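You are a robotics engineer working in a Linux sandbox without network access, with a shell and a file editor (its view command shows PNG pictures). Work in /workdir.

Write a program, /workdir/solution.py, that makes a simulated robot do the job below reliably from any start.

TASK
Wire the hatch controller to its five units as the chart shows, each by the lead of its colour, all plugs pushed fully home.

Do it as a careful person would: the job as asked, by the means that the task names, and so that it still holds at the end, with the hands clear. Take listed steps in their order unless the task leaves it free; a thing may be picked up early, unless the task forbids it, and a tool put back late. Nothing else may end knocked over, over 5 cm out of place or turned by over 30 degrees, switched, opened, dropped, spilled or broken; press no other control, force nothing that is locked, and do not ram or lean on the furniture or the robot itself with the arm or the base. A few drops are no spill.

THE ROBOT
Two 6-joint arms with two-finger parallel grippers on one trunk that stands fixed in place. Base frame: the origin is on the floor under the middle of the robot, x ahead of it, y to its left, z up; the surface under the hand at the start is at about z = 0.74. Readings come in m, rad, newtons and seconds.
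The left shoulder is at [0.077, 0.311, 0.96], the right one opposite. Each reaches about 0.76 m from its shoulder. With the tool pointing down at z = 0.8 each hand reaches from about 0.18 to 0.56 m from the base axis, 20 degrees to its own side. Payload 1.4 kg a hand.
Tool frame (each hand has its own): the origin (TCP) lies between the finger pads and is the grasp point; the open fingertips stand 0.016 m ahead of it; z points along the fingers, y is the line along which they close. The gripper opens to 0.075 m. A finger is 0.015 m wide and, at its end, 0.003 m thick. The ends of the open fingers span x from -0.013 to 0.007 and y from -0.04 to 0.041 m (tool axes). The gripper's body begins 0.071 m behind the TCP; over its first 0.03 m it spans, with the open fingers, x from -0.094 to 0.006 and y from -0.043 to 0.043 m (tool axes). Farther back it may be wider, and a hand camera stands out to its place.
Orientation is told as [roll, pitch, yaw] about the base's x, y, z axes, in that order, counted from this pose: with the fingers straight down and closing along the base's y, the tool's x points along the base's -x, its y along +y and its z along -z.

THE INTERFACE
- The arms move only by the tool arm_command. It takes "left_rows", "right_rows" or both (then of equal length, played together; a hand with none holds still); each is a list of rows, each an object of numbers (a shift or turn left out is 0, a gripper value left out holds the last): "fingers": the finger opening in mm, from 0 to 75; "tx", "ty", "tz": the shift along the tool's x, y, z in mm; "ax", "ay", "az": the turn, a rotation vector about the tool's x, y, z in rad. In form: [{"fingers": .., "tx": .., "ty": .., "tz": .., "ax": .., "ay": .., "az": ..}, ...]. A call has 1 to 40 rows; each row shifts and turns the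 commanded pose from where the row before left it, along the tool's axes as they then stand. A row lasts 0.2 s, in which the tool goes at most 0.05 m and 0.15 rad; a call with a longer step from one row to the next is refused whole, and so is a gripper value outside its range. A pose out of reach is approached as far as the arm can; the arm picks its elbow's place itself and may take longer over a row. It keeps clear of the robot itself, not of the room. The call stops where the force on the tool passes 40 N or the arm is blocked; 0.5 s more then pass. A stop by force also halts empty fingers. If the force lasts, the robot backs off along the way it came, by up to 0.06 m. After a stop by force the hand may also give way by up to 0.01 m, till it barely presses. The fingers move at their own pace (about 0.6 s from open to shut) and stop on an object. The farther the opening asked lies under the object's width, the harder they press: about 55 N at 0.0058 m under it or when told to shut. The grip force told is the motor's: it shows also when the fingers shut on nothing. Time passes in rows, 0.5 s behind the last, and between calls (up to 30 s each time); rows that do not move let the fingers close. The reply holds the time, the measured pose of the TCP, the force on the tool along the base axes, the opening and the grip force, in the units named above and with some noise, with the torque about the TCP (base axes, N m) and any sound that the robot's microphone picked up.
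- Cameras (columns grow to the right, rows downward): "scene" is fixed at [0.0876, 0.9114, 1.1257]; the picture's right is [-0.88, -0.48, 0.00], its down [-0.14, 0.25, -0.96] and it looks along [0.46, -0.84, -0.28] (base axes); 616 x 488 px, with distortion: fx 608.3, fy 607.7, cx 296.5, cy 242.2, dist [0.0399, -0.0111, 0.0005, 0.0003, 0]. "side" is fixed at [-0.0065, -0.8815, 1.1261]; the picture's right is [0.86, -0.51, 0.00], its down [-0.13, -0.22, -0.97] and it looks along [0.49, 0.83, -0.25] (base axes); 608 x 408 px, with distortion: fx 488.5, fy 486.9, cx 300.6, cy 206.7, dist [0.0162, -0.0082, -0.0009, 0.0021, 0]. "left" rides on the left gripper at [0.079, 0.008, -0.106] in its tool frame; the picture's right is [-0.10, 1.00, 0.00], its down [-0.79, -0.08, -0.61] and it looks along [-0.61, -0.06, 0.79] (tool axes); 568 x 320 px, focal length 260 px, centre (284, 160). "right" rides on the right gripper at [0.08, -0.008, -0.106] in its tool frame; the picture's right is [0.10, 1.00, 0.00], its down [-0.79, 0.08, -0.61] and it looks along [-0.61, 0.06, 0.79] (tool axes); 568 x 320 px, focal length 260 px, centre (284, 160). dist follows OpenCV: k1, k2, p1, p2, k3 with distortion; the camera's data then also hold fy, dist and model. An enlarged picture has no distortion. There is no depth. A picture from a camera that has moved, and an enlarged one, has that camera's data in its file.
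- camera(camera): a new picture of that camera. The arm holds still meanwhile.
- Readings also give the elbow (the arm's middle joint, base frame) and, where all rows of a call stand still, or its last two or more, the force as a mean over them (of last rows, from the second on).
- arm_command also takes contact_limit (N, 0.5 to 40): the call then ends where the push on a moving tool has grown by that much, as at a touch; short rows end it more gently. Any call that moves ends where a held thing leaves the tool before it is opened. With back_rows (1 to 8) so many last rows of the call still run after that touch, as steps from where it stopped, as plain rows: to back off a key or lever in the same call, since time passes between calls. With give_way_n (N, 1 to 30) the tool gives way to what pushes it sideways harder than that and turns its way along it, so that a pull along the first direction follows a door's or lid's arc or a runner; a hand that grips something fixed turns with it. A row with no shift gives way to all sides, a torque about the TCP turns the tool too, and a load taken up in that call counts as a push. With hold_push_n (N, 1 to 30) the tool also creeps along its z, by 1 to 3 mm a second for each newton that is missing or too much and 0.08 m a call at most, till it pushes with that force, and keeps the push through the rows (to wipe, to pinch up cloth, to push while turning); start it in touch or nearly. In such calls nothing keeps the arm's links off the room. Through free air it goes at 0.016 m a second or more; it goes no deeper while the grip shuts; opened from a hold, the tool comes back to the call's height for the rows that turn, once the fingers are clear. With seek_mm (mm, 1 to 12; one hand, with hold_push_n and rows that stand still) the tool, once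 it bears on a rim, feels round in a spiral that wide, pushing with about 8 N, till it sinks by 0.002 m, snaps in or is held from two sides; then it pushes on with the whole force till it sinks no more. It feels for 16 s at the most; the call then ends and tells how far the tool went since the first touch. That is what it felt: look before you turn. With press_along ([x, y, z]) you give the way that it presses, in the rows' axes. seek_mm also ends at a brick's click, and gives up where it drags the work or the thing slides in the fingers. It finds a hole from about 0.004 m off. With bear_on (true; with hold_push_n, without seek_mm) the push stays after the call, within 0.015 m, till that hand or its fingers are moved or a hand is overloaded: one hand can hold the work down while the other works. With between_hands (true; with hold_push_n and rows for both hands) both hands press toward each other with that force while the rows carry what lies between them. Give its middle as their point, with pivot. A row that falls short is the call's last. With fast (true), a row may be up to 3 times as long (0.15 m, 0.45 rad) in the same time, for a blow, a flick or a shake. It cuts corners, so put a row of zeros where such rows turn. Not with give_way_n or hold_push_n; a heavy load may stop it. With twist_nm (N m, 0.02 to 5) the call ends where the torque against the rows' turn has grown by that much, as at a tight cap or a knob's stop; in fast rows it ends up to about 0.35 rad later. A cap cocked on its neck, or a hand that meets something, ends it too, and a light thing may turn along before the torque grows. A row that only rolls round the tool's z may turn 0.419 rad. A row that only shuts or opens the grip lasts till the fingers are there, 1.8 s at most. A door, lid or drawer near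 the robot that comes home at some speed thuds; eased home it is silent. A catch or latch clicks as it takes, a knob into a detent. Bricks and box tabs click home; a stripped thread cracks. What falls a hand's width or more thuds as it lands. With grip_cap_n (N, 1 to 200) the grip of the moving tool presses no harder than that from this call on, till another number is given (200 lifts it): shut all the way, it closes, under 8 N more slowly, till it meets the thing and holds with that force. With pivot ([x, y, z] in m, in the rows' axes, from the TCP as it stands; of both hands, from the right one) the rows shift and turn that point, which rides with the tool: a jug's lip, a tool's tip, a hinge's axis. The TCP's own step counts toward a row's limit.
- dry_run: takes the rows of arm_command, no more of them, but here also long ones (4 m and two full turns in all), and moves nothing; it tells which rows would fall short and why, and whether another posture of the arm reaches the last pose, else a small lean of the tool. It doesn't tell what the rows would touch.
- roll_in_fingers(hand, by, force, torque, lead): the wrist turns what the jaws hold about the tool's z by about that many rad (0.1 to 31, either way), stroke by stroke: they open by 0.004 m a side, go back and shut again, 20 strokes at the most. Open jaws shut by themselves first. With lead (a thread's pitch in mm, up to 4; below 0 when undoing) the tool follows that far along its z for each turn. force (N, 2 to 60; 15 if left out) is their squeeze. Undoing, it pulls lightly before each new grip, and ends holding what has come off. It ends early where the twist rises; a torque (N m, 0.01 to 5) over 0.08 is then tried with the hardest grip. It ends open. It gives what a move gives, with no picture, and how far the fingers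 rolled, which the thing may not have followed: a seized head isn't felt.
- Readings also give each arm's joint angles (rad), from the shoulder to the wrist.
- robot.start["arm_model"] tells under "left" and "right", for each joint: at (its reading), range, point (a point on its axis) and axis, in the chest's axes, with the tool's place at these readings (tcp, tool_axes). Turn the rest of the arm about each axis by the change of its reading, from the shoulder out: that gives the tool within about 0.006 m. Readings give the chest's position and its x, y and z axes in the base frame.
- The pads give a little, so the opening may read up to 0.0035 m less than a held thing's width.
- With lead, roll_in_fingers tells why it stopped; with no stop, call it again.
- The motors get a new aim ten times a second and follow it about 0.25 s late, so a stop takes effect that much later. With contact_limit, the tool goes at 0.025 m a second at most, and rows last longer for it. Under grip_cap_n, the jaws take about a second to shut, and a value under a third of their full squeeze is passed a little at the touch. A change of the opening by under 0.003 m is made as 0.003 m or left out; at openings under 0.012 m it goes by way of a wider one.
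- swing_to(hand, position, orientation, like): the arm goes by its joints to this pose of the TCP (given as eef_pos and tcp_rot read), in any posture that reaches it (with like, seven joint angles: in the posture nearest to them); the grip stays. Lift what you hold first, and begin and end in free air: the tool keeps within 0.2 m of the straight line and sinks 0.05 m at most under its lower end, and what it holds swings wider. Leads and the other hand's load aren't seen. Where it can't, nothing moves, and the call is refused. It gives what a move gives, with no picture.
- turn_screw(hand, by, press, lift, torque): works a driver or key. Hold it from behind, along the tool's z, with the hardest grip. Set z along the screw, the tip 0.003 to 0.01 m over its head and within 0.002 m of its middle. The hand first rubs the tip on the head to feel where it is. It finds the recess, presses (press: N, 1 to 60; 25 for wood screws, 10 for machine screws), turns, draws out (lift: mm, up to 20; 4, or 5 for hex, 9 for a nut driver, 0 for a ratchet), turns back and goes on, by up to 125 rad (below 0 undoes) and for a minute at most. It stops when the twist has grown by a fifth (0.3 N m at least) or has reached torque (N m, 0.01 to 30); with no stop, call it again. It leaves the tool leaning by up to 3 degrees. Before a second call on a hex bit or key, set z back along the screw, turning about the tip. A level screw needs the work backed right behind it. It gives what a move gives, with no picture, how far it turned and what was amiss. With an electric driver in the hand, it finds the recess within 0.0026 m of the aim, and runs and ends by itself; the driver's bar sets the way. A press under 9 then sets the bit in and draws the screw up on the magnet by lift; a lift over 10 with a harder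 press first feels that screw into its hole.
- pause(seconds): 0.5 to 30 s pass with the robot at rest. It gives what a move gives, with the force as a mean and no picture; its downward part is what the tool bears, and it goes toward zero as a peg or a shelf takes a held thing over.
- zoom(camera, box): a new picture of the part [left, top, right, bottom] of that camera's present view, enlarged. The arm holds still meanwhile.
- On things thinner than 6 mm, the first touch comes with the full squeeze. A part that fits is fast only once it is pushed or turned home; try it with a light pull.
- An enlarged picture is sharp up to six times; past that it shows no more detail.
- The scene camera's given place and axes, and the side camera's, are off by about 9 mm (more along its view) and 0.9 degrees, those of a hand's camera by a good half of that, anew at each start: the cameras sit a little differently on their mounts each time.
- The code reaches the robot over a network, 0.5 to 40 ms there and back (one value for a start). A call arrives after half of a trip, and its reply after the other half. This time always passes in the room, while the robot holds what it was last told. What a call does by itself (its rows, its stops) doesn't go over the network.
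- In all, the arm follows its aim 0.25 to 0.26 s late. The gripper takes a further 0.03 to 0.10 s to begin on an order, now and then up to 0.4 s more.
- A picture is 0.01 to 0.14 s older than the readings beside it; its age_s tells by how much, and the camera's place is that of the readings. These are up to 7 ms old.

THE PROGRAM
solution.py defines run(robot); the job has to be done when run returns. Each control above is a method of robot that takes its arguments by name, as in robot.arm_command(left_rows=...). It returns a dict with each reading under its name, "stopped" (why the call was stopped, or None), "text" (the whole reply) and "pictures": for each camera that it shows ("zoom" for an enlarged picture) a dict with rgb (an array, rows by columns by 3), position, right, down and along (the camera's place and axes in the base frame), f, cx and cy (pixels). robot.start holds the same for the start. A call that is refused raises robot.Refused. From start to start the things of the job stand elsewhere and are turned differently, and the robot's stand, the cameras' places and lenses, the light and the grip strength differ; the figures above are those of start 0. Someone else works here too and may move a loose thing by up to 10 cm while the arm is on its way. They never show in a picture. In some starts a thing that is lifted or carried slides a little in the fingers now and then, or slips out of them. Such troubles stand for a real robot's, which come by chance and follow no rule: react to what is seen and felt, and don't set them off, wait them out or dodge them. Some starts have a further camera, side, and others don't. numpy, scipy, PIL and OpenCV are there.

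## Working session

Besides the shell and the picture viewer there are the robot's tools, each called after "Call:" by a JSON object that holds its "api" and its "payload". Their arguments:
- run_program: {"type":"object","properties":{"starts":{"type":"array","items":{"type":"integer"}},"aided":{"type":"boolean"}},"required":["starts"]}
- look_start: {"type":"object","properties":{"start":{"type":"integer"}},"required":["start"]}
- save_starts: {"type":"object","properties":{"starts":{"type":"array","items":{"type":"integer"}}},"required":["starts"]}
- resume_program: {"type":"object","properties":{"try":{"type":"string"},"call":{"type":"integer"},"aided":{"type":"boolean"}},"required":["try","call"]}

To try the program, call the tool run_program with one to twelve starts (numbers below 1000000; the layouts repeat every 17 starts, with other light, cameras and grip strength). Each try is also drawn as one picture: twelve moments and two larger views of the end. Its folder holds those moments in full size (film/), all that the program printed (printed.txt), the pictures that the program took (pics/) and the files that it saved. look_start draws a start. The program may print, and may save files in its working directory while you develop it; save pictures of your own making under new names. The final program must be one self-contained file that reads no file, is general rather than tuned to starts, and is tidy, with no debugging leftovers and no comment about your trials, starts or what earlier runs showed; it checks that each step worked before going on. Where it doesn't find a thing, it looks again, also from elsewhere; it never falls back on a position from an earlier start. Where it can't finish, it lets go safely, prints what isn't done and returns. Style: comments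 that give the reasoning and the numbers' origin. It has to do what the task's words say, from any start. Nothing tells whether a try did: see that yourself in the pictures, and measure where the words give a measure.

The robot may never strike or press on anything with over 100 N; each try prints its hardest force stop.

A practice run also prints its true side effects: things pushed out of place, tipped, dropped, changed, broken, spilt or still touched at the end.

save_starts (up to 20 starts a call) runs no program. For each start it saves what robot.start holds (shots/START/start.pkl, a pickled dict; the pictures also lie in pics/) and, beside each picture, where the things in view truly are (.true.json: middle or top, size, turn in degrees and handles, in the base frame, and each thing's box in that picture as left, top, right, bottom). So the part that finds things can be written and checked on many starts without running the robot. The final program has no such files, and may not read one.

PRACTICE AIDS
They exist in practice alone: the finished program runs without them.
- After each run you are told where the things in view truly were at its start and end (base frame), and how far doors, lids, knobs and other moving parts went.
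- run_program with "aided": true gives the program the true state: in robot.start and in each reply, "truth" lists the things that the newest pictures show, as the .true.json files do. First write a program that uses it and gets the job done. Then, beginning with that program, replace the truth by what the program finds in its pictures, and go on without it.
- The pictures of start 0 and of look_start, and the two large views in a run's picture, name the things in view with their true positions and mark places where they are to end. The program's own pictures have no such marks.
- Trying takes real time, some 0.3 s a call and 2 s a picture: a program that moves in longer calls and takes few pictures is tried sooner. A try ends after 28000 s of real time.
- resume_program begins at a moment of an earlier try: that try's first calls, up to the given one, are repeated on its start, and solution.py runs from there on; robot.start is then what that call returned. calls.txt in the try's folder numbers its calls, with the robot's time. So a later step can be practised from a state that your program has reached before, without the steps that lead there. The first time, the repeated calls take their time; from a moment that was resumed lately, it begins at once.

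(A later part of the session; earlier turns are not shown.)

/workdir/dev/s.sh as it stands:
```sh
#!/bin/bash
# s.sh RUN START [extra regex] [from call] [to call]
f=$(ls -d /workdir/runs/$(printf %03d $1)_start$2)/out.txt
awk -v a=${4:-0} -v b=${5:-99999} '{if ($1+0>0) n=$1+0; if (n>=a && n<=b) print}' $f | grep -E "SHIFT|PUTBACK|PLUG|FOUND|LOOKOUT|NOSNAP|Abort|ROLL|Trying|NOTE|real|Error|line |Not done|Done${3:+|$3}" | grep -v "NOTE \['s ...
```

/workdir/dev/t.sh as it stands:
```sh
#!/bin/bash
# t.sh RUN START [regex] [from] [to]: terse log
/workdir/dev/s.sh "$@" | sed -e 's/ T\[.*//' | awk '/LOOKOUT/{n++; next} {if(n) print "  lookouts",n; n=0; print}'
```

```bash
cd /workdir; for s in 36 38 23 25 27 62 29 30 49 34 41 43; do echo "== $s"; dev/t.sh 22 $s '!|NOSNAP|RESEAT|PUTBACK|NOTE|Done|Not done' | cut -c1-220; done
```

```text
== 36
 70 47 FOUND blue (d101 u-1 -2°)1.00 (d104 u58 -2°)1.00
 87 47 FOUND white (d52 u-281 -23°)0.93 (d75 u-225 -23°)0.88
 99 47 FOUND green (d195 u219 13°)1.00 (d211 u157 10°)1.00
 99 47 SHIFT green right (d195 u219 13°) -> (d135 u305 0°) 0.06 F-12 b14 
 130 70 FOUND green (d135 u303 0°)1.00 (d229 u140 40°)1.00
 130 70 SHIFT green right (d229 u140 40°) -> (d135 u230 -30°) 0.09 F-24 b14 
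 162 98 FOUND blue (d101 u-1 -3°)1.00 (d104 u58 -3°)1.00
 162 98 SHIFT blue right (d104 u58 -3°) -> (d90 u95 0°) 0.01 F10 b14 
 194 119 FOUND blue (d101 u-1 -2°)1.00 (d88 u95 -9°)1.00
 194 119 PLUG port 4 blue right (d101 u-1 -2°) F35 b16 
 250 152 FOUND white (d52 u-281 -23°)0.93 (d75 u-225 -23°)0.87
 250 152 PLUG LAMP white left (d52 u-281 -23°) F35 b16 
 306 187 FOUND white (d75 u-225 -23°)0.88
 306 187 PLUG port 3 white left (d75 u-225 -23°) F35 b16 
 378 239 FOUND green (d135 u304 -5°)1.00 (d137 u230 -8°)1.00
 378 239 SHIFT green right (d137 u230 -8°) -> (d105 u-219 40°) 0.019 F20 b14 
 412 266 FOUND green (d107 u-217 57°)0.95 (d146 u157 -86°)1.00
 412 266 PLUG SENSOR green left (d107 u-217 57°) F35 b16 
 464 305 FOUND green (d152 u127 -98°)1.00
 464 305 PLUG port 2 green left (d152 u127 -98°) F35 b16 
 514 344 FOUND blue (d88 u95 -10°)1.00
 514 344 PLUG READER blue right (d88 u95 -10°) F35 b16 
  lookouts 1
 578 388 FOUND yellow (d11 u-437 -151°)1.00 (d-17 u-387 -152°)0.95 
 578 388 SHIFT yellow left (d11 u-437 -151°) -> (d105 u80 -130°) 0.212 B0 b14 
 612 432 FOUND yellow (d99 u-313 83°)0.87 (d107 u79 -95°)0.99
 612 432 PLUG SCREEN yellow right (d107 u79 -95°) F35 b16 skew24 
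 662 469 FOUND yellow (d156 u-229 121°)0.73
 662 469 PLUG port 5 yellow right (d156 u-229 121°) F35 b16 
 716 515 FOUND red (d-163 u406 166°)1.00 (d-176 u348 166°)1.00
 716 515 SHIFT red right (d-163 u406 166°) -> (d120 u20 119°) 0.129 B20 b14 
 748 557 FOUND red (d118 u29 99°)0.85 (d92 u425 -78°)1.00
 748 557 PLUG MOTOR red right (d118 u29 99°) F35 b16 
 800 599 FOUND red (d114 u231 -87°)1.00
 800 599 PLUG port 1 red left (d114 u231 -87°) F35 b16 
Done: all ten plugs are seen to be home.
real 1053 cpu 58
== 38
 70 47 FOUND blue (d80 u20 -25°)0.99 (d105 u74 -25°)0.99
 70 47 PLUG port 4 blue right (d80 u20 -25°) F35 b16 
 127 81 FOUND white (d169 u-255 -23°)0.96 (d192 u-201 -22°)0.93
 127 81 SHIFT white left (d192 u-201 -22°) -> (d90 u-189 0°) 0.01 F10 b14 
 165 103 FOUND white (d166 u-257 -10°)0.98 (d91 u-190 -5°)0.95
 165 103 PLUG LAMP white left (d166 u-257 -10°) F35 b16 
 223 137 FOUND white (d90 u-190 -9°)0.93
 223 137 PLUG port 3 white left (d90 u-190 -9°) F35 b16 
 274 173 FOUND green (d152 u250 1°)1.00 (d153 u192 1°)1.00
 274 173 PLUG SENSOR green left (d153 u192 1°) F35 b16 
 324 210 FOUND green (d149 u95 -90°)0.91
 324 210 PLUG port 2 green left (d149 u95 -90°) F35 b16 
 374 249 FOUND blue (d105 u76 -23°)0.99
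 374 249 PLUG READER blue right (d105 u76 -23°) F35 b16 
 429 285 FOUND yellow (d-118 u-386 -143°)1.00 (d-154 u-338 -141°)1.00
 429 285 SHIFT yellow left (d-118 u-386 -143°) -> (d105 u65 -130°) 0.32 B28 b14 skew-24 
 463 327 FOUND yellow (d128 u-298 88°)1.00 (d99 u69 -75°)0.94
 463 327 PLUG SCREEN yellow right (d99 u69 -75°) F35 b16 
 513 365 FOUND yellow (d165 u-216 114°)0.98
 513 365 PLUG port 5 yellow right (d165 u-216 114°) F35 b16 
 562 406 FOUND red (d-81 u425 -147°)1.00 (d-49 u374 -147°)1.00
 562 406 SHIFT red right (d-81 u425 -147°) -> (d120 u-39 119°) 0.229 B20 b14 
  lookouts 1
 605 455 FOUND red (d114 u-34 87°)0.90 (d102 u318 -67°)0.90 
 605 455 SHIFT red left (d114 u-34 87°) -> (d90 u-159 59°) 0.014 B10 b14 
 638 478 FOUND red (d92 u-149 89°)1.00 (d123 u295 -104°)0.90
 638 478 PLUG MOTOR red left (d92 u-149 89°) F35 b16 skew-12 
 688 516 FOUND red (d171 u191 -103°)1.00
 688 516 PLUG port 1 red left (d171 u191 -103°) F35 b16 
Done: all ten plugs are seen to be home.
real 916 cpu 48
== 23
 70 46 FOUND blue (d101 u40 29°)1.00 (d71 u92 29°)1.00
 70 46 PLUG port 4 blue right (d101 u40 29°) F35 b16 
 127 81 FOUND white (d96 u-300 -7°)0.93 (d103 u-241 -7°)0.94
 127 81 PLUG LAMP white left (d96 u-300 -7°) F35 b16 
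 187 116 FOUND white (d103 u-240 -6°)0.96
 187 116 PLUG port 3 white left (d103 u-240 -6°) F35 b16 
 238 152 FOUND green (d107 u213 19°)1.00 (d128 u157 19°)1.00
 238 152 PLUG SENSOR green left (d128 u157 19°) F35 b16 skew-12 
 290 192 FOUND green (d127 u158 -91°)1.00
 290 192 PLUG port 2 green left (d127 u158 -91°) F35 b16 
 342 233 FOUND blue (d45 u89 -11°)0.97
 342 233 PLUG READER blue right (d45 u89 -11°) F35 b16 
 397 270 FOUND yellow (d-119 u-467 -168°)0.98 (d-132 u-408 -169°)0.99
 397 270 SHIFT yellow left (d-119 u-467 -168°) -> (d120 u50 -130°) 0.267 B28 b14 
 431 312 FOUND yellow (d123 u-321 75°)1.00 (d115 u48 -77°)0.91
 431 312 PLUG SCREEN yellow right (d115 u48 -77°) F35 b16 skew12 
 483 353 FOUND yellow (d170 u-117 92°)1.00
 483 353 PLUG port 5 yellow right (d170 u-117 92°) F35 b16 
 544 399 FOUND red (d-92 u455 165°)1.00 (d-106 u397 165°)1.00
 544 399 SHIFT red right (d-92 u455 165°) -> (d120 u-54 119°) 0.198 B20 b14 
 576 440 FOUND red (d118 u-54 89°)0.90 (d113 u314 -75°)1.00
 576 440 PLUG MOTOR red left (d118 u-54 89°) F35 b16 skew-24 
 626 476 FOUND red (d126 u222 -94°)0.63
 626 476 PLUG port 1 red left (d126 u222 -94°) F35 b16 
 ! the fingers get no clean hold of the red plug.
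 643 489 FOUND red (d124 u229 85°)1.00
 643 489 PLUG port 1 red right (d124 u229 85°) F35 b16 
 ! the fingers get no clean hold of the red plug.
 668 505 FOUND red (d118 u213 -100°)1.00
 668 505 SHIFT red left (d118 u213 -100°) -> (d90 u-84 -10°) 0.024 F41 b14 
 703 538 FOUND red (d88 u-86 31°)0.99
 703 538 PLUG port 1 red left (d88 u-86 31°) F35 b16 
Done: all ten plugs are seen to be home.
real 972 cpu 49
== 25
 70 48 FOUND blue (d114 u-6 -5°)1.00 (d117 u53 -5°)0.99
 89 48 FOUND white (d78 u-139 14°)0.91 (d61 u-83 14°)0.89
 101 48 FOUND green (d128 u267 -5°)0.99 (d126 u207 -5°)1.00
 113 48 FOUND blue (d114 u-6 -5°)0.98 (d117 u53 -4°)1.00
 113 48 SHIFT blue left (d117 u53 -4°) -> (d90 u95 0°) 0.01 F10 b14 
 145 75 FOUND blue (d114 u-6 -4°)1.00 (d91 u95 -9°)1.00
 145 75 PLUG port 4 blue right (d114 u-6 -4°) F35 b16 
 154 83 NOTE ["right hand out of reach, approached as far as the arm can: row 5 (row 5: the arm would meet the robot's body; short by 0.004 m and 0.0 rad)"] 
 ! the arm fell short.
 170 91 FOUND blue (d113 u-7 -4°)1.00 (d91 u95 -9°)0.98
 170 91 PLUG port 4 blue right (d113 u-7 -4°) F35 b16 
 227 128 FOUND white (d78 u-139 14°)0.91 (d60 u-82 14°)0.70
 227 128 PLUG LAMP white left (d78 u-139 14°) F35 b16 
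 283 164 FOUND white (d61 u-89 -36°)0.86
 283 164 PLUG port 3 white left (d61 u-89 -36°) F35 b16 
 334 198 FOUND green (d128 u267 -5°)0.97 (d125 u208 -5°)0.98
 334 198 PLUG SENSOR green left (d125 u208 -5°) F35 b16 
 384 235 FOUND green (d138 u130 -99°)0.92
 384 235 PLUG port 2 green left (d138 u130 -99°) F35 b16 
 434 273 FOUND blue (d90 u95 -11°)1.00
 434 273 PLUG READER blue right (d90 u95 -11°) F35 b16 
 489 308 FOUND yellow (d45 u-390 142°)0.99 (d10 u-439 142°)1.00
 489 308 SHIFT yellow left (d10 u-439 142°) -> (d105 u170 -120°) 0.138 B-12 b14 
 530 359 FOUND yellow (d165 u-223 72°)0.97 (d97 u166 -110°)0.88
 530 359 SHIFT yellow right (d97 u166 -110°) -> (d105 u230 -50°) 0.016 B10 b14 
 562 384 FOUND yellow (d165 u-223 72°)0.98 (d104 u200 -92°)1.00
 562 384 PLUG SCREEN yellow right (d104 u200 -92°) F35 b16 skew24 
  lookouts 7
 664 458 FOUND yellow (d168 u-226 72°)0.99 
 664 458 PLUG port 5 yellow right (d168 u-226 72°) F35 b16 
 ! a pose is out of reach.
 685 472 FOUND yellow (d166 u-226 73°)1.00
 685 472 PLUG port 5 yellow right (d166 u-226 73°) F35 b16 
 ! a pose is out of reach.
 706 489 FOUND yellow (d166 u-227 73°)1.00
 706 489 SHIFT yellow left (d166 u-227 73°) -> (d90 u80 20°) 0.013 F10 b14 
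 755 530 FOUND yellow (d97 u80 10°)0.99
 755 530 PLUG port 5 yellow right (d97 u80 10°) F35 b16 
 823 575 FOUND red (d-184 u426 -164°)1.00 (d-166 u370 -164°)0.99
 823 575 SHIFT red right (d-184 u426 -164°) -> (d105 u-69 140°) 0.345 B28 b14 
 856 619 FOUND red (d95 u-65 88°)0.89 (d116 u310 -88°)0.99
 856 619 PLUG MOTOR red left (d95 u-65 88°) F35 b16 skew-24 
 906 656 FOUND red (d158 u251 -113°)1.00
 906 656 PLUG port 1 red left (d158 u251 -113°) F35 b16 
Done: all ten plugs are seen to be home.
real 1097 cpu 68
== 27
 77 50 FOUND blue (d49 u64 -25°)0.99 (d76 u118 -25°)0.98
 77 50 PLUG port 4 blue left (d49 u64 -25°) F35 b16 
 132 85 FOUND white (d51 u-302 -28°)0.99 (d81 u-249 -28°)0.98
 132 85 PLUG LAMP white left (d51 u-302 -28°) F35 b16 
 187 119 FOUND white (d82 u-249 -23°)1.00
 187 119 PLUG port 3 white left (d82 u-249 -23°) F35 b16 
 238 154 FOUND green (d85 u286 -10°)1.00 (d73 u227 -10°)1.00
 238 154 PLUG SENSOR green left (d73 u227 -10°) F35 b16 
 288 191 FOUND green (d111 u135 -90°)1.00
 288 191 PLUG port 2 green left (d111 u135 -90°) F35 b16 
 338 229 FOUND blue (d77 u118 -25°)1.00
 338 229 PLUG READER blue right (d77 u118 -25°) F35 b16 
 393 265 FOUND yellow (d-56 u-428 -173°)0.93 (d-61 u-369 -173°)0.98
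 393 265 SHIFT yellow left (d-56 u-428 -173°) -> (d105 u110 -120°) 0.061 B0 b14 
 429 309 FOUND yellow (d117 u-293 82°)0.98 (d111 u115 -89°)0.97
 429 309 PLUG SCREEN yellow left (d111 u115 -89°) F35 b16 
 497 360 FOUND yellow (d142 u-235 112°)1.00
 497 360 SHIFT yellow left (d142 u-235 112°) -> (d90 u80 20°) 0.013 F10 b14 
 ! the fingers get no clean hold of the yellow plug.
 514 375 FOUND yellow (d146 u-238 112°)1.00
 514 375 PLUG port 5 yellow right (d146 u-238 112°) F35 b16 skew-12 
 ! the fingers get no clean hold of the yellow plug.
 532 389 FOUND yellow (d143 u-243 113°)1.00
 532 389 SHIFT yellow left (d143 u-243 113°) -> (d90 u80 20°) 0.016 B0 b14 
 563 416 FOUND yellow (d93 u82 23°)0.84
 563 416 PLUG port 5 yellow right (d93 u82 23°) F35 b16 
  lookouts 3
 636 468 FOUND red (d-130 u322 -166°)1.00 (d-118 u264 -166°)1.00 
 636 468 SHIFT red right (d-130 u322 -166°) -> (d120 u-54 130°) 0.278 B20 b14 
 ! the fingers get no clean hold of the red plug.
  lookouts 1
 660 486 FOUND red (d-130 u320 -167°)1.00 (d-118 u265 -167°)1.00 
 660 486 SHIFT red right (d-130 u320 -167°) -> (d120 u-54 130°) 0.294 B20 b14 skew12 
 693 529 FOUND red (d120 u-50 98°)0.87 (d133 u300 -51°)0.99
 693 529 SHIFT red left (d120 u-50 98°) -> (d90 u-144 59°) 0.014 B10 b14 
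 725 554 FOUND red (d93 u-133 97°)1.00 (d133 u299 -51°)0.98
 725 554 PLUG MOTOR red left (d93 u-133 97°) F35 b16 skew-24 
 775 592 FOUND red (d169 u198 -77°)1.00
 775 592 PLUG port 1 red left (d169 u198 -77°) F35 b16 
 ! a pose is out of reach.
 796 606 FOUND red (d169 u204 -77°)1.00
 796 606 PLUG port 1 red left (d169 u204 -77°) F35 b16 
 ! a pose is out of reach.
 817 620 FOUND red (d169 u203 -77°)1.00
 817 620 SHIFT red left (d169 u203 -77°) -> (d90 u-84 -10°) 0.014 F10 b14 
 861 658 FOUND red (d88 u-84 -4°)0.97
 861 658 PLUG port 1 red left (d88 u-84 -4°) F35 b16 
Done: all ten plugs are seen to be home.
real 1076 cpu 65
== 62
 70 47 FOUND blue (d51 u17 -8°)0.99 (d61 u76 -10°)0.99
 70 47 PLUG port 4 blue right (d51 u17 -8°) F35 b16 
 126 81 FOUND white (d44 u-188 0°)0.95 (d48 u-125 -4°)0.89
 126 81 PLUG LAMP white left (d44 u-188 0°) F35 b16 
 182 116 FOUND white (d48 u-126 -29°)0.84
 182 116 PLUG port 3 white left (d48 u-126 -29°) F35 b16 
 233 151 FOUND green (d201 u206 2°)1.00 (d205 u144 0°)1.00
 233 151 SHIFT green right (d201 u206 2°) -> (d120 u200 0°) 0.05 F-12 b14 
 253 173 NOTE ['the right forearm leant on something, up to 5 N'] 
 254 174 NOTE ['the right forearm leant on something, up to 8 N'] 
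 255 176 NOTE ['the right forearm leant on something, up to 8 N'] 
 269 179 FOUND green (d205 u142 -2°)1.00 (d119 u199 0°)1.00
 269 179 SHIFT green left (d205 u142 -2°) -> (d105 u-219 59°) 0.032 F-12 b14 skew12 
 310 216 FOUND green (d105 u-218 76°)1.00 (d124 u190 -75°)1.00
 310 216 PLUG SENSOR green left (d105 u-218 76°) F35 b16 
 362 256 FOUND green (d147 u157 -87°)0.99
 362 256 PLUG port 2 green left (d147 u157 -87°) F35 b16 
 412 293 FOUND blue (d55 u74 -27°)0.83
 412 293 PLUG READER blue right (d55 u74 -27°) F35 b16 
  lookouts 1
 539 380 FOUND yellow (d-174 u-351 158°)0.91 (d-152 u-298 157°)0.95 
 539 380 SHIFT yellow left (d-174 u-351 158°) -> (d90 u65 -130°) 0.263 B28 b14 
 572 424 FOUND yellow (d118 u-308 79°)0.97 (d87 u72 -82°)0.94
 572 424 PLUG SCREEN yellow right (d87 u72 -82°) F35 b16 skew12 
 622 462 FOUND yellow (d169 u-108 86°)0.99
 622 462 PLUG port 5 yellow right (d169 u-108 86°) F35 b16 
 683 506 FOUND red (d-6 u460 -171°)1.00 (d3 u401 -171°)1.00
 683 506 SHIFT red right (d-6 u460 -171°) -> (d90 u-114 119°) 0.131 B0 b14 
 718 551 FOUND red (d90 u-114 88°)1.00 (d126 u289 -102°)0.85
 718 551 PLUG MOTOR red left (d90 u-114 88°) F35 b16 skew-24 
 768 588 FOUND red (d161 u222 -105°)0.95
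 768 588 PLUG port 1 red left (d161 u222 -105°) F35 b16 
Done: all ten plugs are seen to be home.
real 1006 cpu 51
== 29
 73 48 FOUND blue (d44 u-43 -14°)1.00 (d58 u15 -14°)0.98
  lookouts 1
 96 56 FOUND white (d102 u-306 22°)0.98 (d78 u-252 21°)0.99 
 108 56 FOUND green (d66 u261 -20°)1.00 (d47 u205 -20°)1.00
 108 56 SHIFT green right (d66 u261 -20°) -> (d90 u305 0°) 0.01 F10 b14 
 140 77 FOUND green (d87 u302 -12°)1.00 (d47 u206 -4°)1.00
 140 77 SHIFT green right (d47 u206 -4°) -> (d90 u245 0°) 0.02 F20 b14 
 172 98 FOUND blue (d44 u-42 -14°)1.00 (d58 u16 -14°)0.98
 172 98 SHIFT blue left (d58 u16 -14°) -> (d90 u95 0°) 0.01 F10 b14 
 206 124 FOUND blue (d44 u-39 9°)0.99 (d88 u98 -13°)0.98
 206 124 PLUG port 4 blue left (d44 u-39 9°) F35 b16 
  lookouts 1
 269 166 FOUND white (d102 u-305 21°)1.00 (d79 u-251 21°)0.98 
 269 166 PLUG LAMP white left (d102 u-305 21°) F35 b16 
  lookouts 1
 332 205 FOUND white (d79 u-251 21°)0.99 
 332 205 PLUG port 3 white left (d79 u-251 21°) F35 b16 
 383 239 FOUND green (d87 u302 -12°)1.00 (d87 u245 -6°)1.00
 383 239 PLUG SENSOR green left (d87 u245 -6°) F35 b16 skew-12 
 450 288 FOUND green (d112 u129 -86°)1.00
 450 288 PLUG port 2 green left (d112 u129 -86°) F35 b16 
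 500 326 FOUND blue (d89 u96 -17°)0.97
 500 326 PLUG READER blue right (d89 u96 -17°) F35 b16 
 555 363 FOUND yellow (d-126 u-426 160°)0.99 (d-107 u-369 160°)0.91
 555 363 SHIFT yellow left (d-126 u-426 160°) -> (d105 u80 -130°) 0.235 B35 b14 
 590 408 FOUND yellow (d123 u-301 93°)0.88 (d106 u85 -84°)0.98
 590 408 PLUG SCREEN yellow right (d106 u85 -84°) F35 b16 skew24 
 640 445 FOUND yellow (d159 u-220 123°)0.98
 640 445 SHIFT yellow left (d159 u-220 123°) -> (d105 u80 29°) 0.014 B10 b14 
 671 471 FOUND yellow (d103 u83 32°)0.94
 671 471 PLUG port 5 yellow right (d103 u83 32°) F35 b16 
 722 507 FOUND red (d-41 u427 155°)1.00 (d-63 u372 155°)1.00
 722 507 SHIFT red right (d-41 u427 155°) -> (d120 u-54 119°) 0.184 B0 b14 
 754 548 FOUND red (d118 u-54 91°)0.89 (d111 u311 -80°)0.99
 754 548 SHIFT red left (d118 u-54 91°) -> (d90 u-144 59°) 0.014 B10 b14 
 786 572 FOUND red (d88 u-136 87°)0.97 (d124 u303 -104°)0.87
 786 572 PLUG MOTOR red left (d88 u-136 87°) F35 b16 skew-12 
 836 609 FOUND red (d174 u186 -107°)1.00
 836 609 PLUG port 1 red left (d174 u186 -107°) F35 b16 
Done: all ten plugs are seen to be home.
real 1047 cpu 56
== 30
 76 50 FOUND blue (d67 u-101 19°)1.00 (d46 u-45 19°)1.00
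 92 50 FOUND white (d100 u-252 -24°)0.98 (d124 u-196 -24°)0.95
 104 50 FOUND green (d138 u257 18°)1.00 (d157 u201 17°)1.00
 116 50 FOUND blue (d67 u-101 19°)1.00 (d46 u-45 19°)1.00
 116 50 SHIFT blue left (d46 u-45 19°) -> (d90 u95 0°) 0.01 F20 b14 
 148 76 FOUND blue (d66 u-100 32°)1.00 (d89 u98 -14°)0.98
 148 76 PLUG port 4 blue right (d66 u-100 32°) F35 b16 
 206 116 FOUND white (d100 u-251 -24°)0.96 (d124 u-196 -24°)0.91
 206 116 PLUG LAMP white left (d100 u-251 -24°) F35 b16 
 261 150 FOUND white (d124 u-196 -24°)0.94
 261 150 PLUG port 3 white left (d124 u-196 -24°) F35 b16 
 312 184 FOUND green (d138 u257 18°)1.00 (d157 u201 17°)1.00
 312 184 SHIFT green right (d157 u201 17°) -> (d105 u-234 59°) 0.019 F35 b14 
 348 215 FOUND green (d105 u-234 74°)1.00 (d146 u201 -101°)1.00
 348 215 PLUG SENSOR green left (d105 u-234 74°) F35 b16 
 400 255 FOUND green (d148 u132 -102°)1.00
 400 255 PLUG port 2 green left (d148 u132 -102°) F35 b16 
 452 296 FOUND blue (d88 u98 -16°)0.98
 452 296 PLUG READER blue right (d88 u98 -16°) F35 b16 
 507 333 FOUND yellow (d-90 u-416 -154°)1.00 (d-117 u-363 -155°)1.00
 507 333 SHIFT yellow left (d-90 u-416 -154°) -> (d120 u20 -120°) 0.265 B20 b14 
 542 375 FOUND yellow (d95 u-307 63°)0.95 (d122 u23 -80°)0.99
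 542 375 PLUG SCREEN yellow right (d122 u23 -80°) F35 b16 skew24 
 619 435 FOUND yellow (d167 u-89 82°)1.00
 619 435 PLUG port 5 yellow right (d167 u-89 82°) F35 b16 
 681 483 FOUND red (d-71 u463 167°)1.00 (d-83 u404 167°)1.00
 681 483 SHIFT red right (d-71 u463 167°) -> (d105 u-84 130°) 0.21 B20 b14 
 713 523 FOUND red (d102 u-82 88°)1.00 (d110 u306 -90°)0.95
 713 523 PLUG MOTOR red left (d102 u-82 88°) F35 b16 skew-24 
 763 560 FOUND red (d171 u195 -103°)1.00
 763 560 PLUG port 1 red left (d171 u195 -103°) F35 b16 
 808 602 RESEAT port 1 2.14 
 818 613 NOSNAP 24 -2.65 
 823 617 NOSNAP 28 -2.74 
 828 621 NOSNAP 32 -2.81 
Done: all ten plugs are seen to be home.
real 1009 cpu 55
== 49
 81 55 FOUND blue (d90 u87 -12°)1.00 (d77 u29 -12°)1.00
 81 55 PLUG port 4 blue right (d77 u29 -12°) F35 b16 
 134 89 FOUND white (d126 u-182 -30°)0.83 (d94 u-234 -30°)0.88
 134 89 PLUG LAMP white left (d94 u-234 -30°) F35 b16 
 186 124 FOUND white (d126 u-182 -30°)0.84
 186 124 PLUG port 3 white right (d126 u-182 -30°) F35 b16 
 237 160 FOUND green (d119 u228 38°)1.00 (d82 u276 38°)1.00
 237 160 SHIFT green right (d119 u228 38°) -> (d105 u-234 40°) 0.02 F20 b14 
 269 185 FOUND green (d105 u-233 55°)0.92 (d100 u130 -75°)1.00
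 269 185 PLUG SENSOR green left (d105 u-233 55°) F35 b16 
 319 222 FOUND green (d107 u124 -80°)1.00
 319 222 PLUG port 2 green right (d107 u124 -80°) F35 b16 
 369 259 FOUND blue (d90 u87 -12°)1.00
 369 259 PLUG READER blue right (d90 u87 -12°) F35 b16 
  lookouts 3
 442 310 FOUND yellow (d-123 u-349 160°)0.98 (d-143 u-406 160°)0.87 
 442 310 SHIFT yellow left (d-143 u-406 160°) -> (d90 u-24 -130°) 0.333 B20 b14 
 475 352 FOUND yellow (d88 u-370 65°)1.00 (d98 u4 -77°)0.96
 475 352 PLUG SCREEN yellow right (d98 u4 -77°) F35 b16 skew12 
 ! the fingers get no clean hold of the yellow plug.
 493 365 FOUND yellow (d88 u-370 66°)0.99 (d97 u1 -83°)1.00
 493 365 PLUG SCREEN yellow right (d97 u1 -83°) F35 b16 skew24 
 545 404 FOUND yellow (d116 u-234 93°)0.96
 545 404 PLUG port 5 yellow right (d116 u-234 93°) F35 b16 
 596 443 FOUND red (d19 u467 155°)1.00 (d-5 u412 155°)1.00
 596 443 SHIFT red right (d19 u467 155°) -> (d75 u-99 110°) 0.047 B0 b14 
 628 483 FOUND red (d74 u-96 90°)1.00 (d115 u303 -94°)0.98
 628 483 PLUG MOTOR red right (d74 u-96 90°) F35 b16 skew-12 
 665 516 RESEAT MOTOR 2.00 
 675 527 NOSNAP 24 -1.49 
 678 530 NOSNAP 28 -1.43 
 681 534 NOSNAP 32 -1.41 
 700 543 FOUND red (d134 u197 -88°)1.00
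 700 543 PLUG port 1 red right (d134 u197 -88°) F35 b16 
Done: all ten plugs are seen to be home.
real 975 cpu 48
== 34
 70 46 FOUND blue (d103 u-33 8°)1.00 (d95 u24 4°)0.99
 89 46 FOUND white (d127 u-251 17°)0.97 (d107 u-195 18°)0.93
 101 46 FOUND green (d119 u260 16°)1.00 (d134 u202 16°)1.00
 113 46 FOUND blue (d103 u-33 7°)0.99 (d95 u24 4°)1.00
 113 46 SHIFT blue right (d95 u24 4°) -> (d90 u95 0°) 0.01 F10 b14 
 145 72 FOUND blue (d103 u-33 11°)1.00 (d89 u95 -6°)1.00
 145 72 PLUG port 4 blue right (d103 u-33 11°) F35 b16 
 199 106 FOUND white (d127 u-251 16°)0.99 (d107 u-195 17°)0.94
 199 106 PLUG LAMP white left (d127 u-251 16°) F35 b16 
 254 139 FOUND white (d102 u-196 -8°)0.95
 254 139 PLUG port 3 white left (d102 u-196 -8°) F35 b16 
 305 174 FOUND green (d118 u260 16°)1.00 (d134 u202 16°)1.00
 305 174 SHIFT green right (d134 u202 16°) -> (d105 u-219 59°) 0.02 F41 b14 
 339 201 FOUND green (d106 u-216 76°)0.96 (d129 u211 -93°)1.00
 339 201 PLUG SENSOR green left (d106 u-216 76°) F35 b16 
 389 238 FOUND green (d135 u129 -97°)1.00
 389 238 PLUG port 2 green left (d135 u129 -97°) F35 b16 
 439 276 FOUND blue (d89 u95 -8°)0.99
 439 276 PLUG READER blue right (d89 u95 -8°) F35 b16 
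 492 311 FOUND yellow (d-128 u-436 175°)1.00 (d-122 u-377 175°)0.87
 492 311 SHIFT yellow left (d-128 u-436 175°) -> (d105 u65 -130°) 0.248 B28 b14 
 526 353 FOUND yellow (d124 u-303 88°)0.99 (d105 u68 -74°)0.96
 526 353 PLUG SCREEN yellow right (d105 u68 -74°) F35 b16 
 576 391 FOUND yellow (d152 u-229 121°)1.00
 576 391 SHIFT yellow left (d152 u-229 121°) -> (d105 u80 29°) 0.014 B10 b14 
 615 425 FOUND yellow (d103 u81 34°)0.84
 615 425 PLUG port 5 yellow right (d103 u81 34°) F35 b16 
  lookouts 7
 717 497 FOUND red (d-115 u306 -149°)1.00 (d-143 u358 -149°)1.00 
 717 497 SHIFT red right (d-143 u358 -149°) -> (d90 u20 119°) 0.307 B35 b14 
 755 547 FOUND red (d131 u324 -43°)1.00 (d93 u10 78°)1.00
 755 547 PLUG MOTOR red left (d93 u10 78°) F35 b16 skew-24 
 811 590 FOUND red (d173 u152 -81°)1.00
 811 590 PLUG port 1 red left (d173 u152 -81°) F35 b16 
Done: all ten plugs are seen to be home.
real 1056 cpu 60
== 41
 70 47 FOUND blue (d80 u-6 -22°)0.99 (d101 u50 -22°)0.98
  lookouts 1
 94 55 FOUND white (d74 u-260 -8°)0.98 (d68 u-322 -8°)0.99 
 106 55 FOUND green (d50 u187 6°)1.00 (d59 u128 6°)1.00
 106 55 SHIFT green right (d50 u187 6°) -> (d90 u305 0°) 0.01 F20 b14 
 140 79 FOUND green (d88 u304 -15°)1.00 (d59 u130 24°)1.00
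 140 79 SHIFT green right (d59 u130 24°) -> (d90 u245 0°) 0.02 F20 b14 
 172 100 FOUND blue (d80 u-5 -22°)1.00 (d101 u51 -22°)1.00
 172 100 SHIFT blue left (d101 u51 -22°) -> (d90 u95 0°) 0.01 F10 b14 
 204 124 FOUND blue (d80 u-3 -5°)0.98 (d88 u98 -11°)0.99
 204 124 PLUG port 4 blue right (d80 u-3 -5°) F35 b16 
 256 158 FOUND white (d68 u-320 -8°)0.99 (d74 u-260 -7°)0.97
 256 158 PLUG LAMP white left (d68 u-320 -8°) F35 b16 
 310 191 FOUND white (d74 u-260 -7°)0.97
 310 191 PLUG port 3 white left (d74 u-260 -7°) F35 b16 
 361 226 FOUND green (d88 u304 -15°)1.00 (d88 u244 -9°)1.00
 361 226 SHIFT green right (d88 u244 -9°) -> (d105 u-219 59°) 0.014 F28 b14 
 395 253 FOUND green (d105 u-217 65°)0.91 (d93 u162 -78°)1.00
 395 253 PLUG SENSOR green left (d105 u-217 65°) F35 b16 
 445 290 FOUND green (d103 u139 -89°)0.97
 445 290 PLUG port 2 green left (d103 u139 -89°) F35 b16 
 497 332 FOUND blue (d88 u98 -12°)0.98
 497 332 PLUG READER blue right (d88 u98 -12°) F35 b16 
  lookouts 2
 602 404 FOUND yellow (d-209 u-352 174°)1.00 (d-204 u-292 173°)0.99 
 602 404 SHIFT yellow left (d-209 u-352 174°) -> (d105 u65 -140°) 0.336 B35 b14 
 ! a pose is out of reach.
  lookouts 2
 637 429 FOUND yellow (d-214 u-354 -6°)1.00 (d-203 u-292 174°)0.98 
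 637 429 SHIFT yellow left (d-214 u-354 -6°) -> (d105 u185 -59°) 0.018 F35 b14 
 ! the fingers get no clean hold of the yellow plug.
  lookouts 2
 669 450 FOUND yellow (d-203 u-352 173°)1.00 (d-203 u-292 174°)0.97 
 669 450 SHIFT yellow left (d-203 u-352 173°) -> (d90 u65 -140°) 0.353 B35 b14 skew12 
 709 497 FOUND yellow (d156 u-258 54°)1.00 (d79 u79 79°)1.00
 709 497 PLUG SCREEN yellow right (d79 u79 79°) F35 b16 
 ! the fingers get no clean hold of the yellow plug.
 727 508 FOUND yellow (d156 u-258 54°)1.00 (d82 u62 -99°)1.00
 727 508 PLUG SCREEN yellow right (d82 u62 -99°) F35 b16 skew36 
 779 552 NOSNAP 24 1.92 
 784 556 NOSNAP 28 2.72 
 789 561 NOSNAP 32 2.79 
 795 564 RESEAT SCREEN 5.09 
 822 581 FOUND yellow (d172 u-121 71°)0.97
 822 581 PLUG port 5 yellow right (d172 u-121 71°) F35 b16 
 ! a pose is out of reach.
 843 595 FOUND yellow (d173 u-126 71°)1.00
 843 595 PLUG port 5 yellow right (d173 u-126 71°) F35 b16 
 ! a pose is out of reach.
 864 608 FOUND yellow (d173 u-126 71°)1.00
 864 608 SHIFT yellow left (d173 u-126 71°) -> (d105 u80 20°) 0.011 F10 b14 
 897 636 FOUND yellow (d105 u83 14°)1.00
 897 636 PLUG port 5 yellow right (d105 u83 14°) F35 b16 
 932 665 NOSNAP 24 -1.69 
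 955 677 FOUND red (d-144 u447 148°)1.00 (d-174 u395 148°)1.00
 955 677 SHIFT red right (d-144 u447 148°) -> (d90 u-99 130°) 0.225 B20 b14 
 987 718 FOUND red (d87 u-100 84°)0.94 (d132 u288 -97°)0.98
 987 718 PLUG MOTOR red left (d87 u-100 84°) F35 b16 skew-24 
1039 758 FOUND red (d176 u201 -114°)1.00
1039 758 PLUG port 1 red left (d176 u201 -114°) F35 b16 
Done: all ten plugs are seen to be home.
real 1211 cpu 76
== 43
 73 49 FOUND blue (d85 u84 -33°)1.00 (d53 u33 -33°)1.00
 73 49 PLUG port 4 blue left (d53 u33 -33°) F35 b16 
  lookouts 1
 135 94 FOUND white (d90 u-177 -26°)0.96 (d66 u-234 -26°)0.99 
 135 94 PLUG LAMP white left (d66 u-234 -26°) F35 b16 
 188 129 FOUND white (d90 u-177 -26°)0.95
 188 129 PLUG port 3 white left (d90 u-177 -26°) F35 b16 
 239 163 FOUND green (d43 u320 0°)1.00 (d44 u260 0°)1.00
 239 163 PLUG SENSOR green left (d44 u260 0°) F35 b16 
 272 195 NOSNAP 24 -3.30 
 294 205 FOUND green (d76 u129 -68°)1.00
 294 205 PLUG port 2 green left (d76 u129 -68°) F35 b16 
 344 242 FOUND blue (d85 u81 -27°)1.00
 344 242 PLUG READER blue right (d85 u81 -27°) F35 b16 
 397 279 FOUND yellow (d-180 u-349 178°)0.83 (d-181 u-289 179°)0.95
 397 279 SHIFT yellow left (d-180 u-349 178°) -> (d105 u110 -130°) 0.175 B35 b14 skew-12 
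 463 356 FOUND yellow (d140 u-253 96°)0.85 (d95 u123 -81°)1.00
 463 356 PLUG SCREEN yellow left (d95 u123 -81°) F35 b16 
 496 386 NOSNAP 24 -1.71 
 516 399 FOUND yellow (d151 u-235 116°)1.00
 516 399 PLUG port 5 yellow left (d151 u-235 116°) F35 b16 skew-12 
 567 439 FOUND red (d-75 u483 164°)1.00 (d-90 u425 164°)1.00
 567 439 SHIFT red right (d-75 u483 164°) -> (d120 u-39 130°) 0.306 B0 b14 
 599 479 FOUND red (d112 u-32 89°)0.90 (d95 u337 -75°)0.96
 599 479 PLUG MOTOR red left (d112 u-32 89°) F35 b16 skew-24 
 ! the red plug isn't where it seemed to be.
  lookouts 12
 702 549 FOUND red (d95 u337 -76°)0.96 
 702 549 PLUG MOTOR red left (d95 u337 -76°) F35 b16 
 ! the fingers get no clean hold of the red plug.
  lookouts 12
 804 620 FOUND red (d96 u343 -68°)1.00 
 804 620 SHIFT red right (d96 u343 -68°) -> (d105 u-84 0°) 0.023 F35 b14 
  lookouts 12
 920 708 FOUND red (d108 u-76 24°)0.99 
 920 708 PLUG MOTOR red left (d108 u-76 24°) F35 b16 
 972 742 FOUND red (d105 u-31 -13°)0.81
 972 742 PLUG port 1 red left (d105 u-31 -13°) F35 b16 
1091 843 NOTE ['heard: pop'] 
 ! the red plug doesn't go into port 1.
1159 890 PUTBACK (d47 u-79 0°) -> (d60 u-99 0°) 0.00 
1178 901 FOUND red (d54 u-88 -1°)0.66
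1178 901 PLUG port 1 red left (d54 u-88 -1°) F35 b16 
1265 987 RESEAT SCREEN 5.16 
1275 999 NOSNAP 24 0.51 
1280 1003 NOSNAP 28 0.53 
1285 1007 NOSNAP 32 0.56 
1306 1015 FOUND yellow (d109 u75 115°)0.88
1306 1015 PLUG port 5 yellow right (d109 u75 115°) F35 b16 
 ! the fingers get no clean hold of the yellow plug.
1323 1028 FOUND yellow (d114 u76 -63°)1.00
1323 1028 PLUG port 5 yellow left (d114 u76 -63°) F35 b16 
Done: all ten plugs are seen to be home.
real 1808 cpu 92
```

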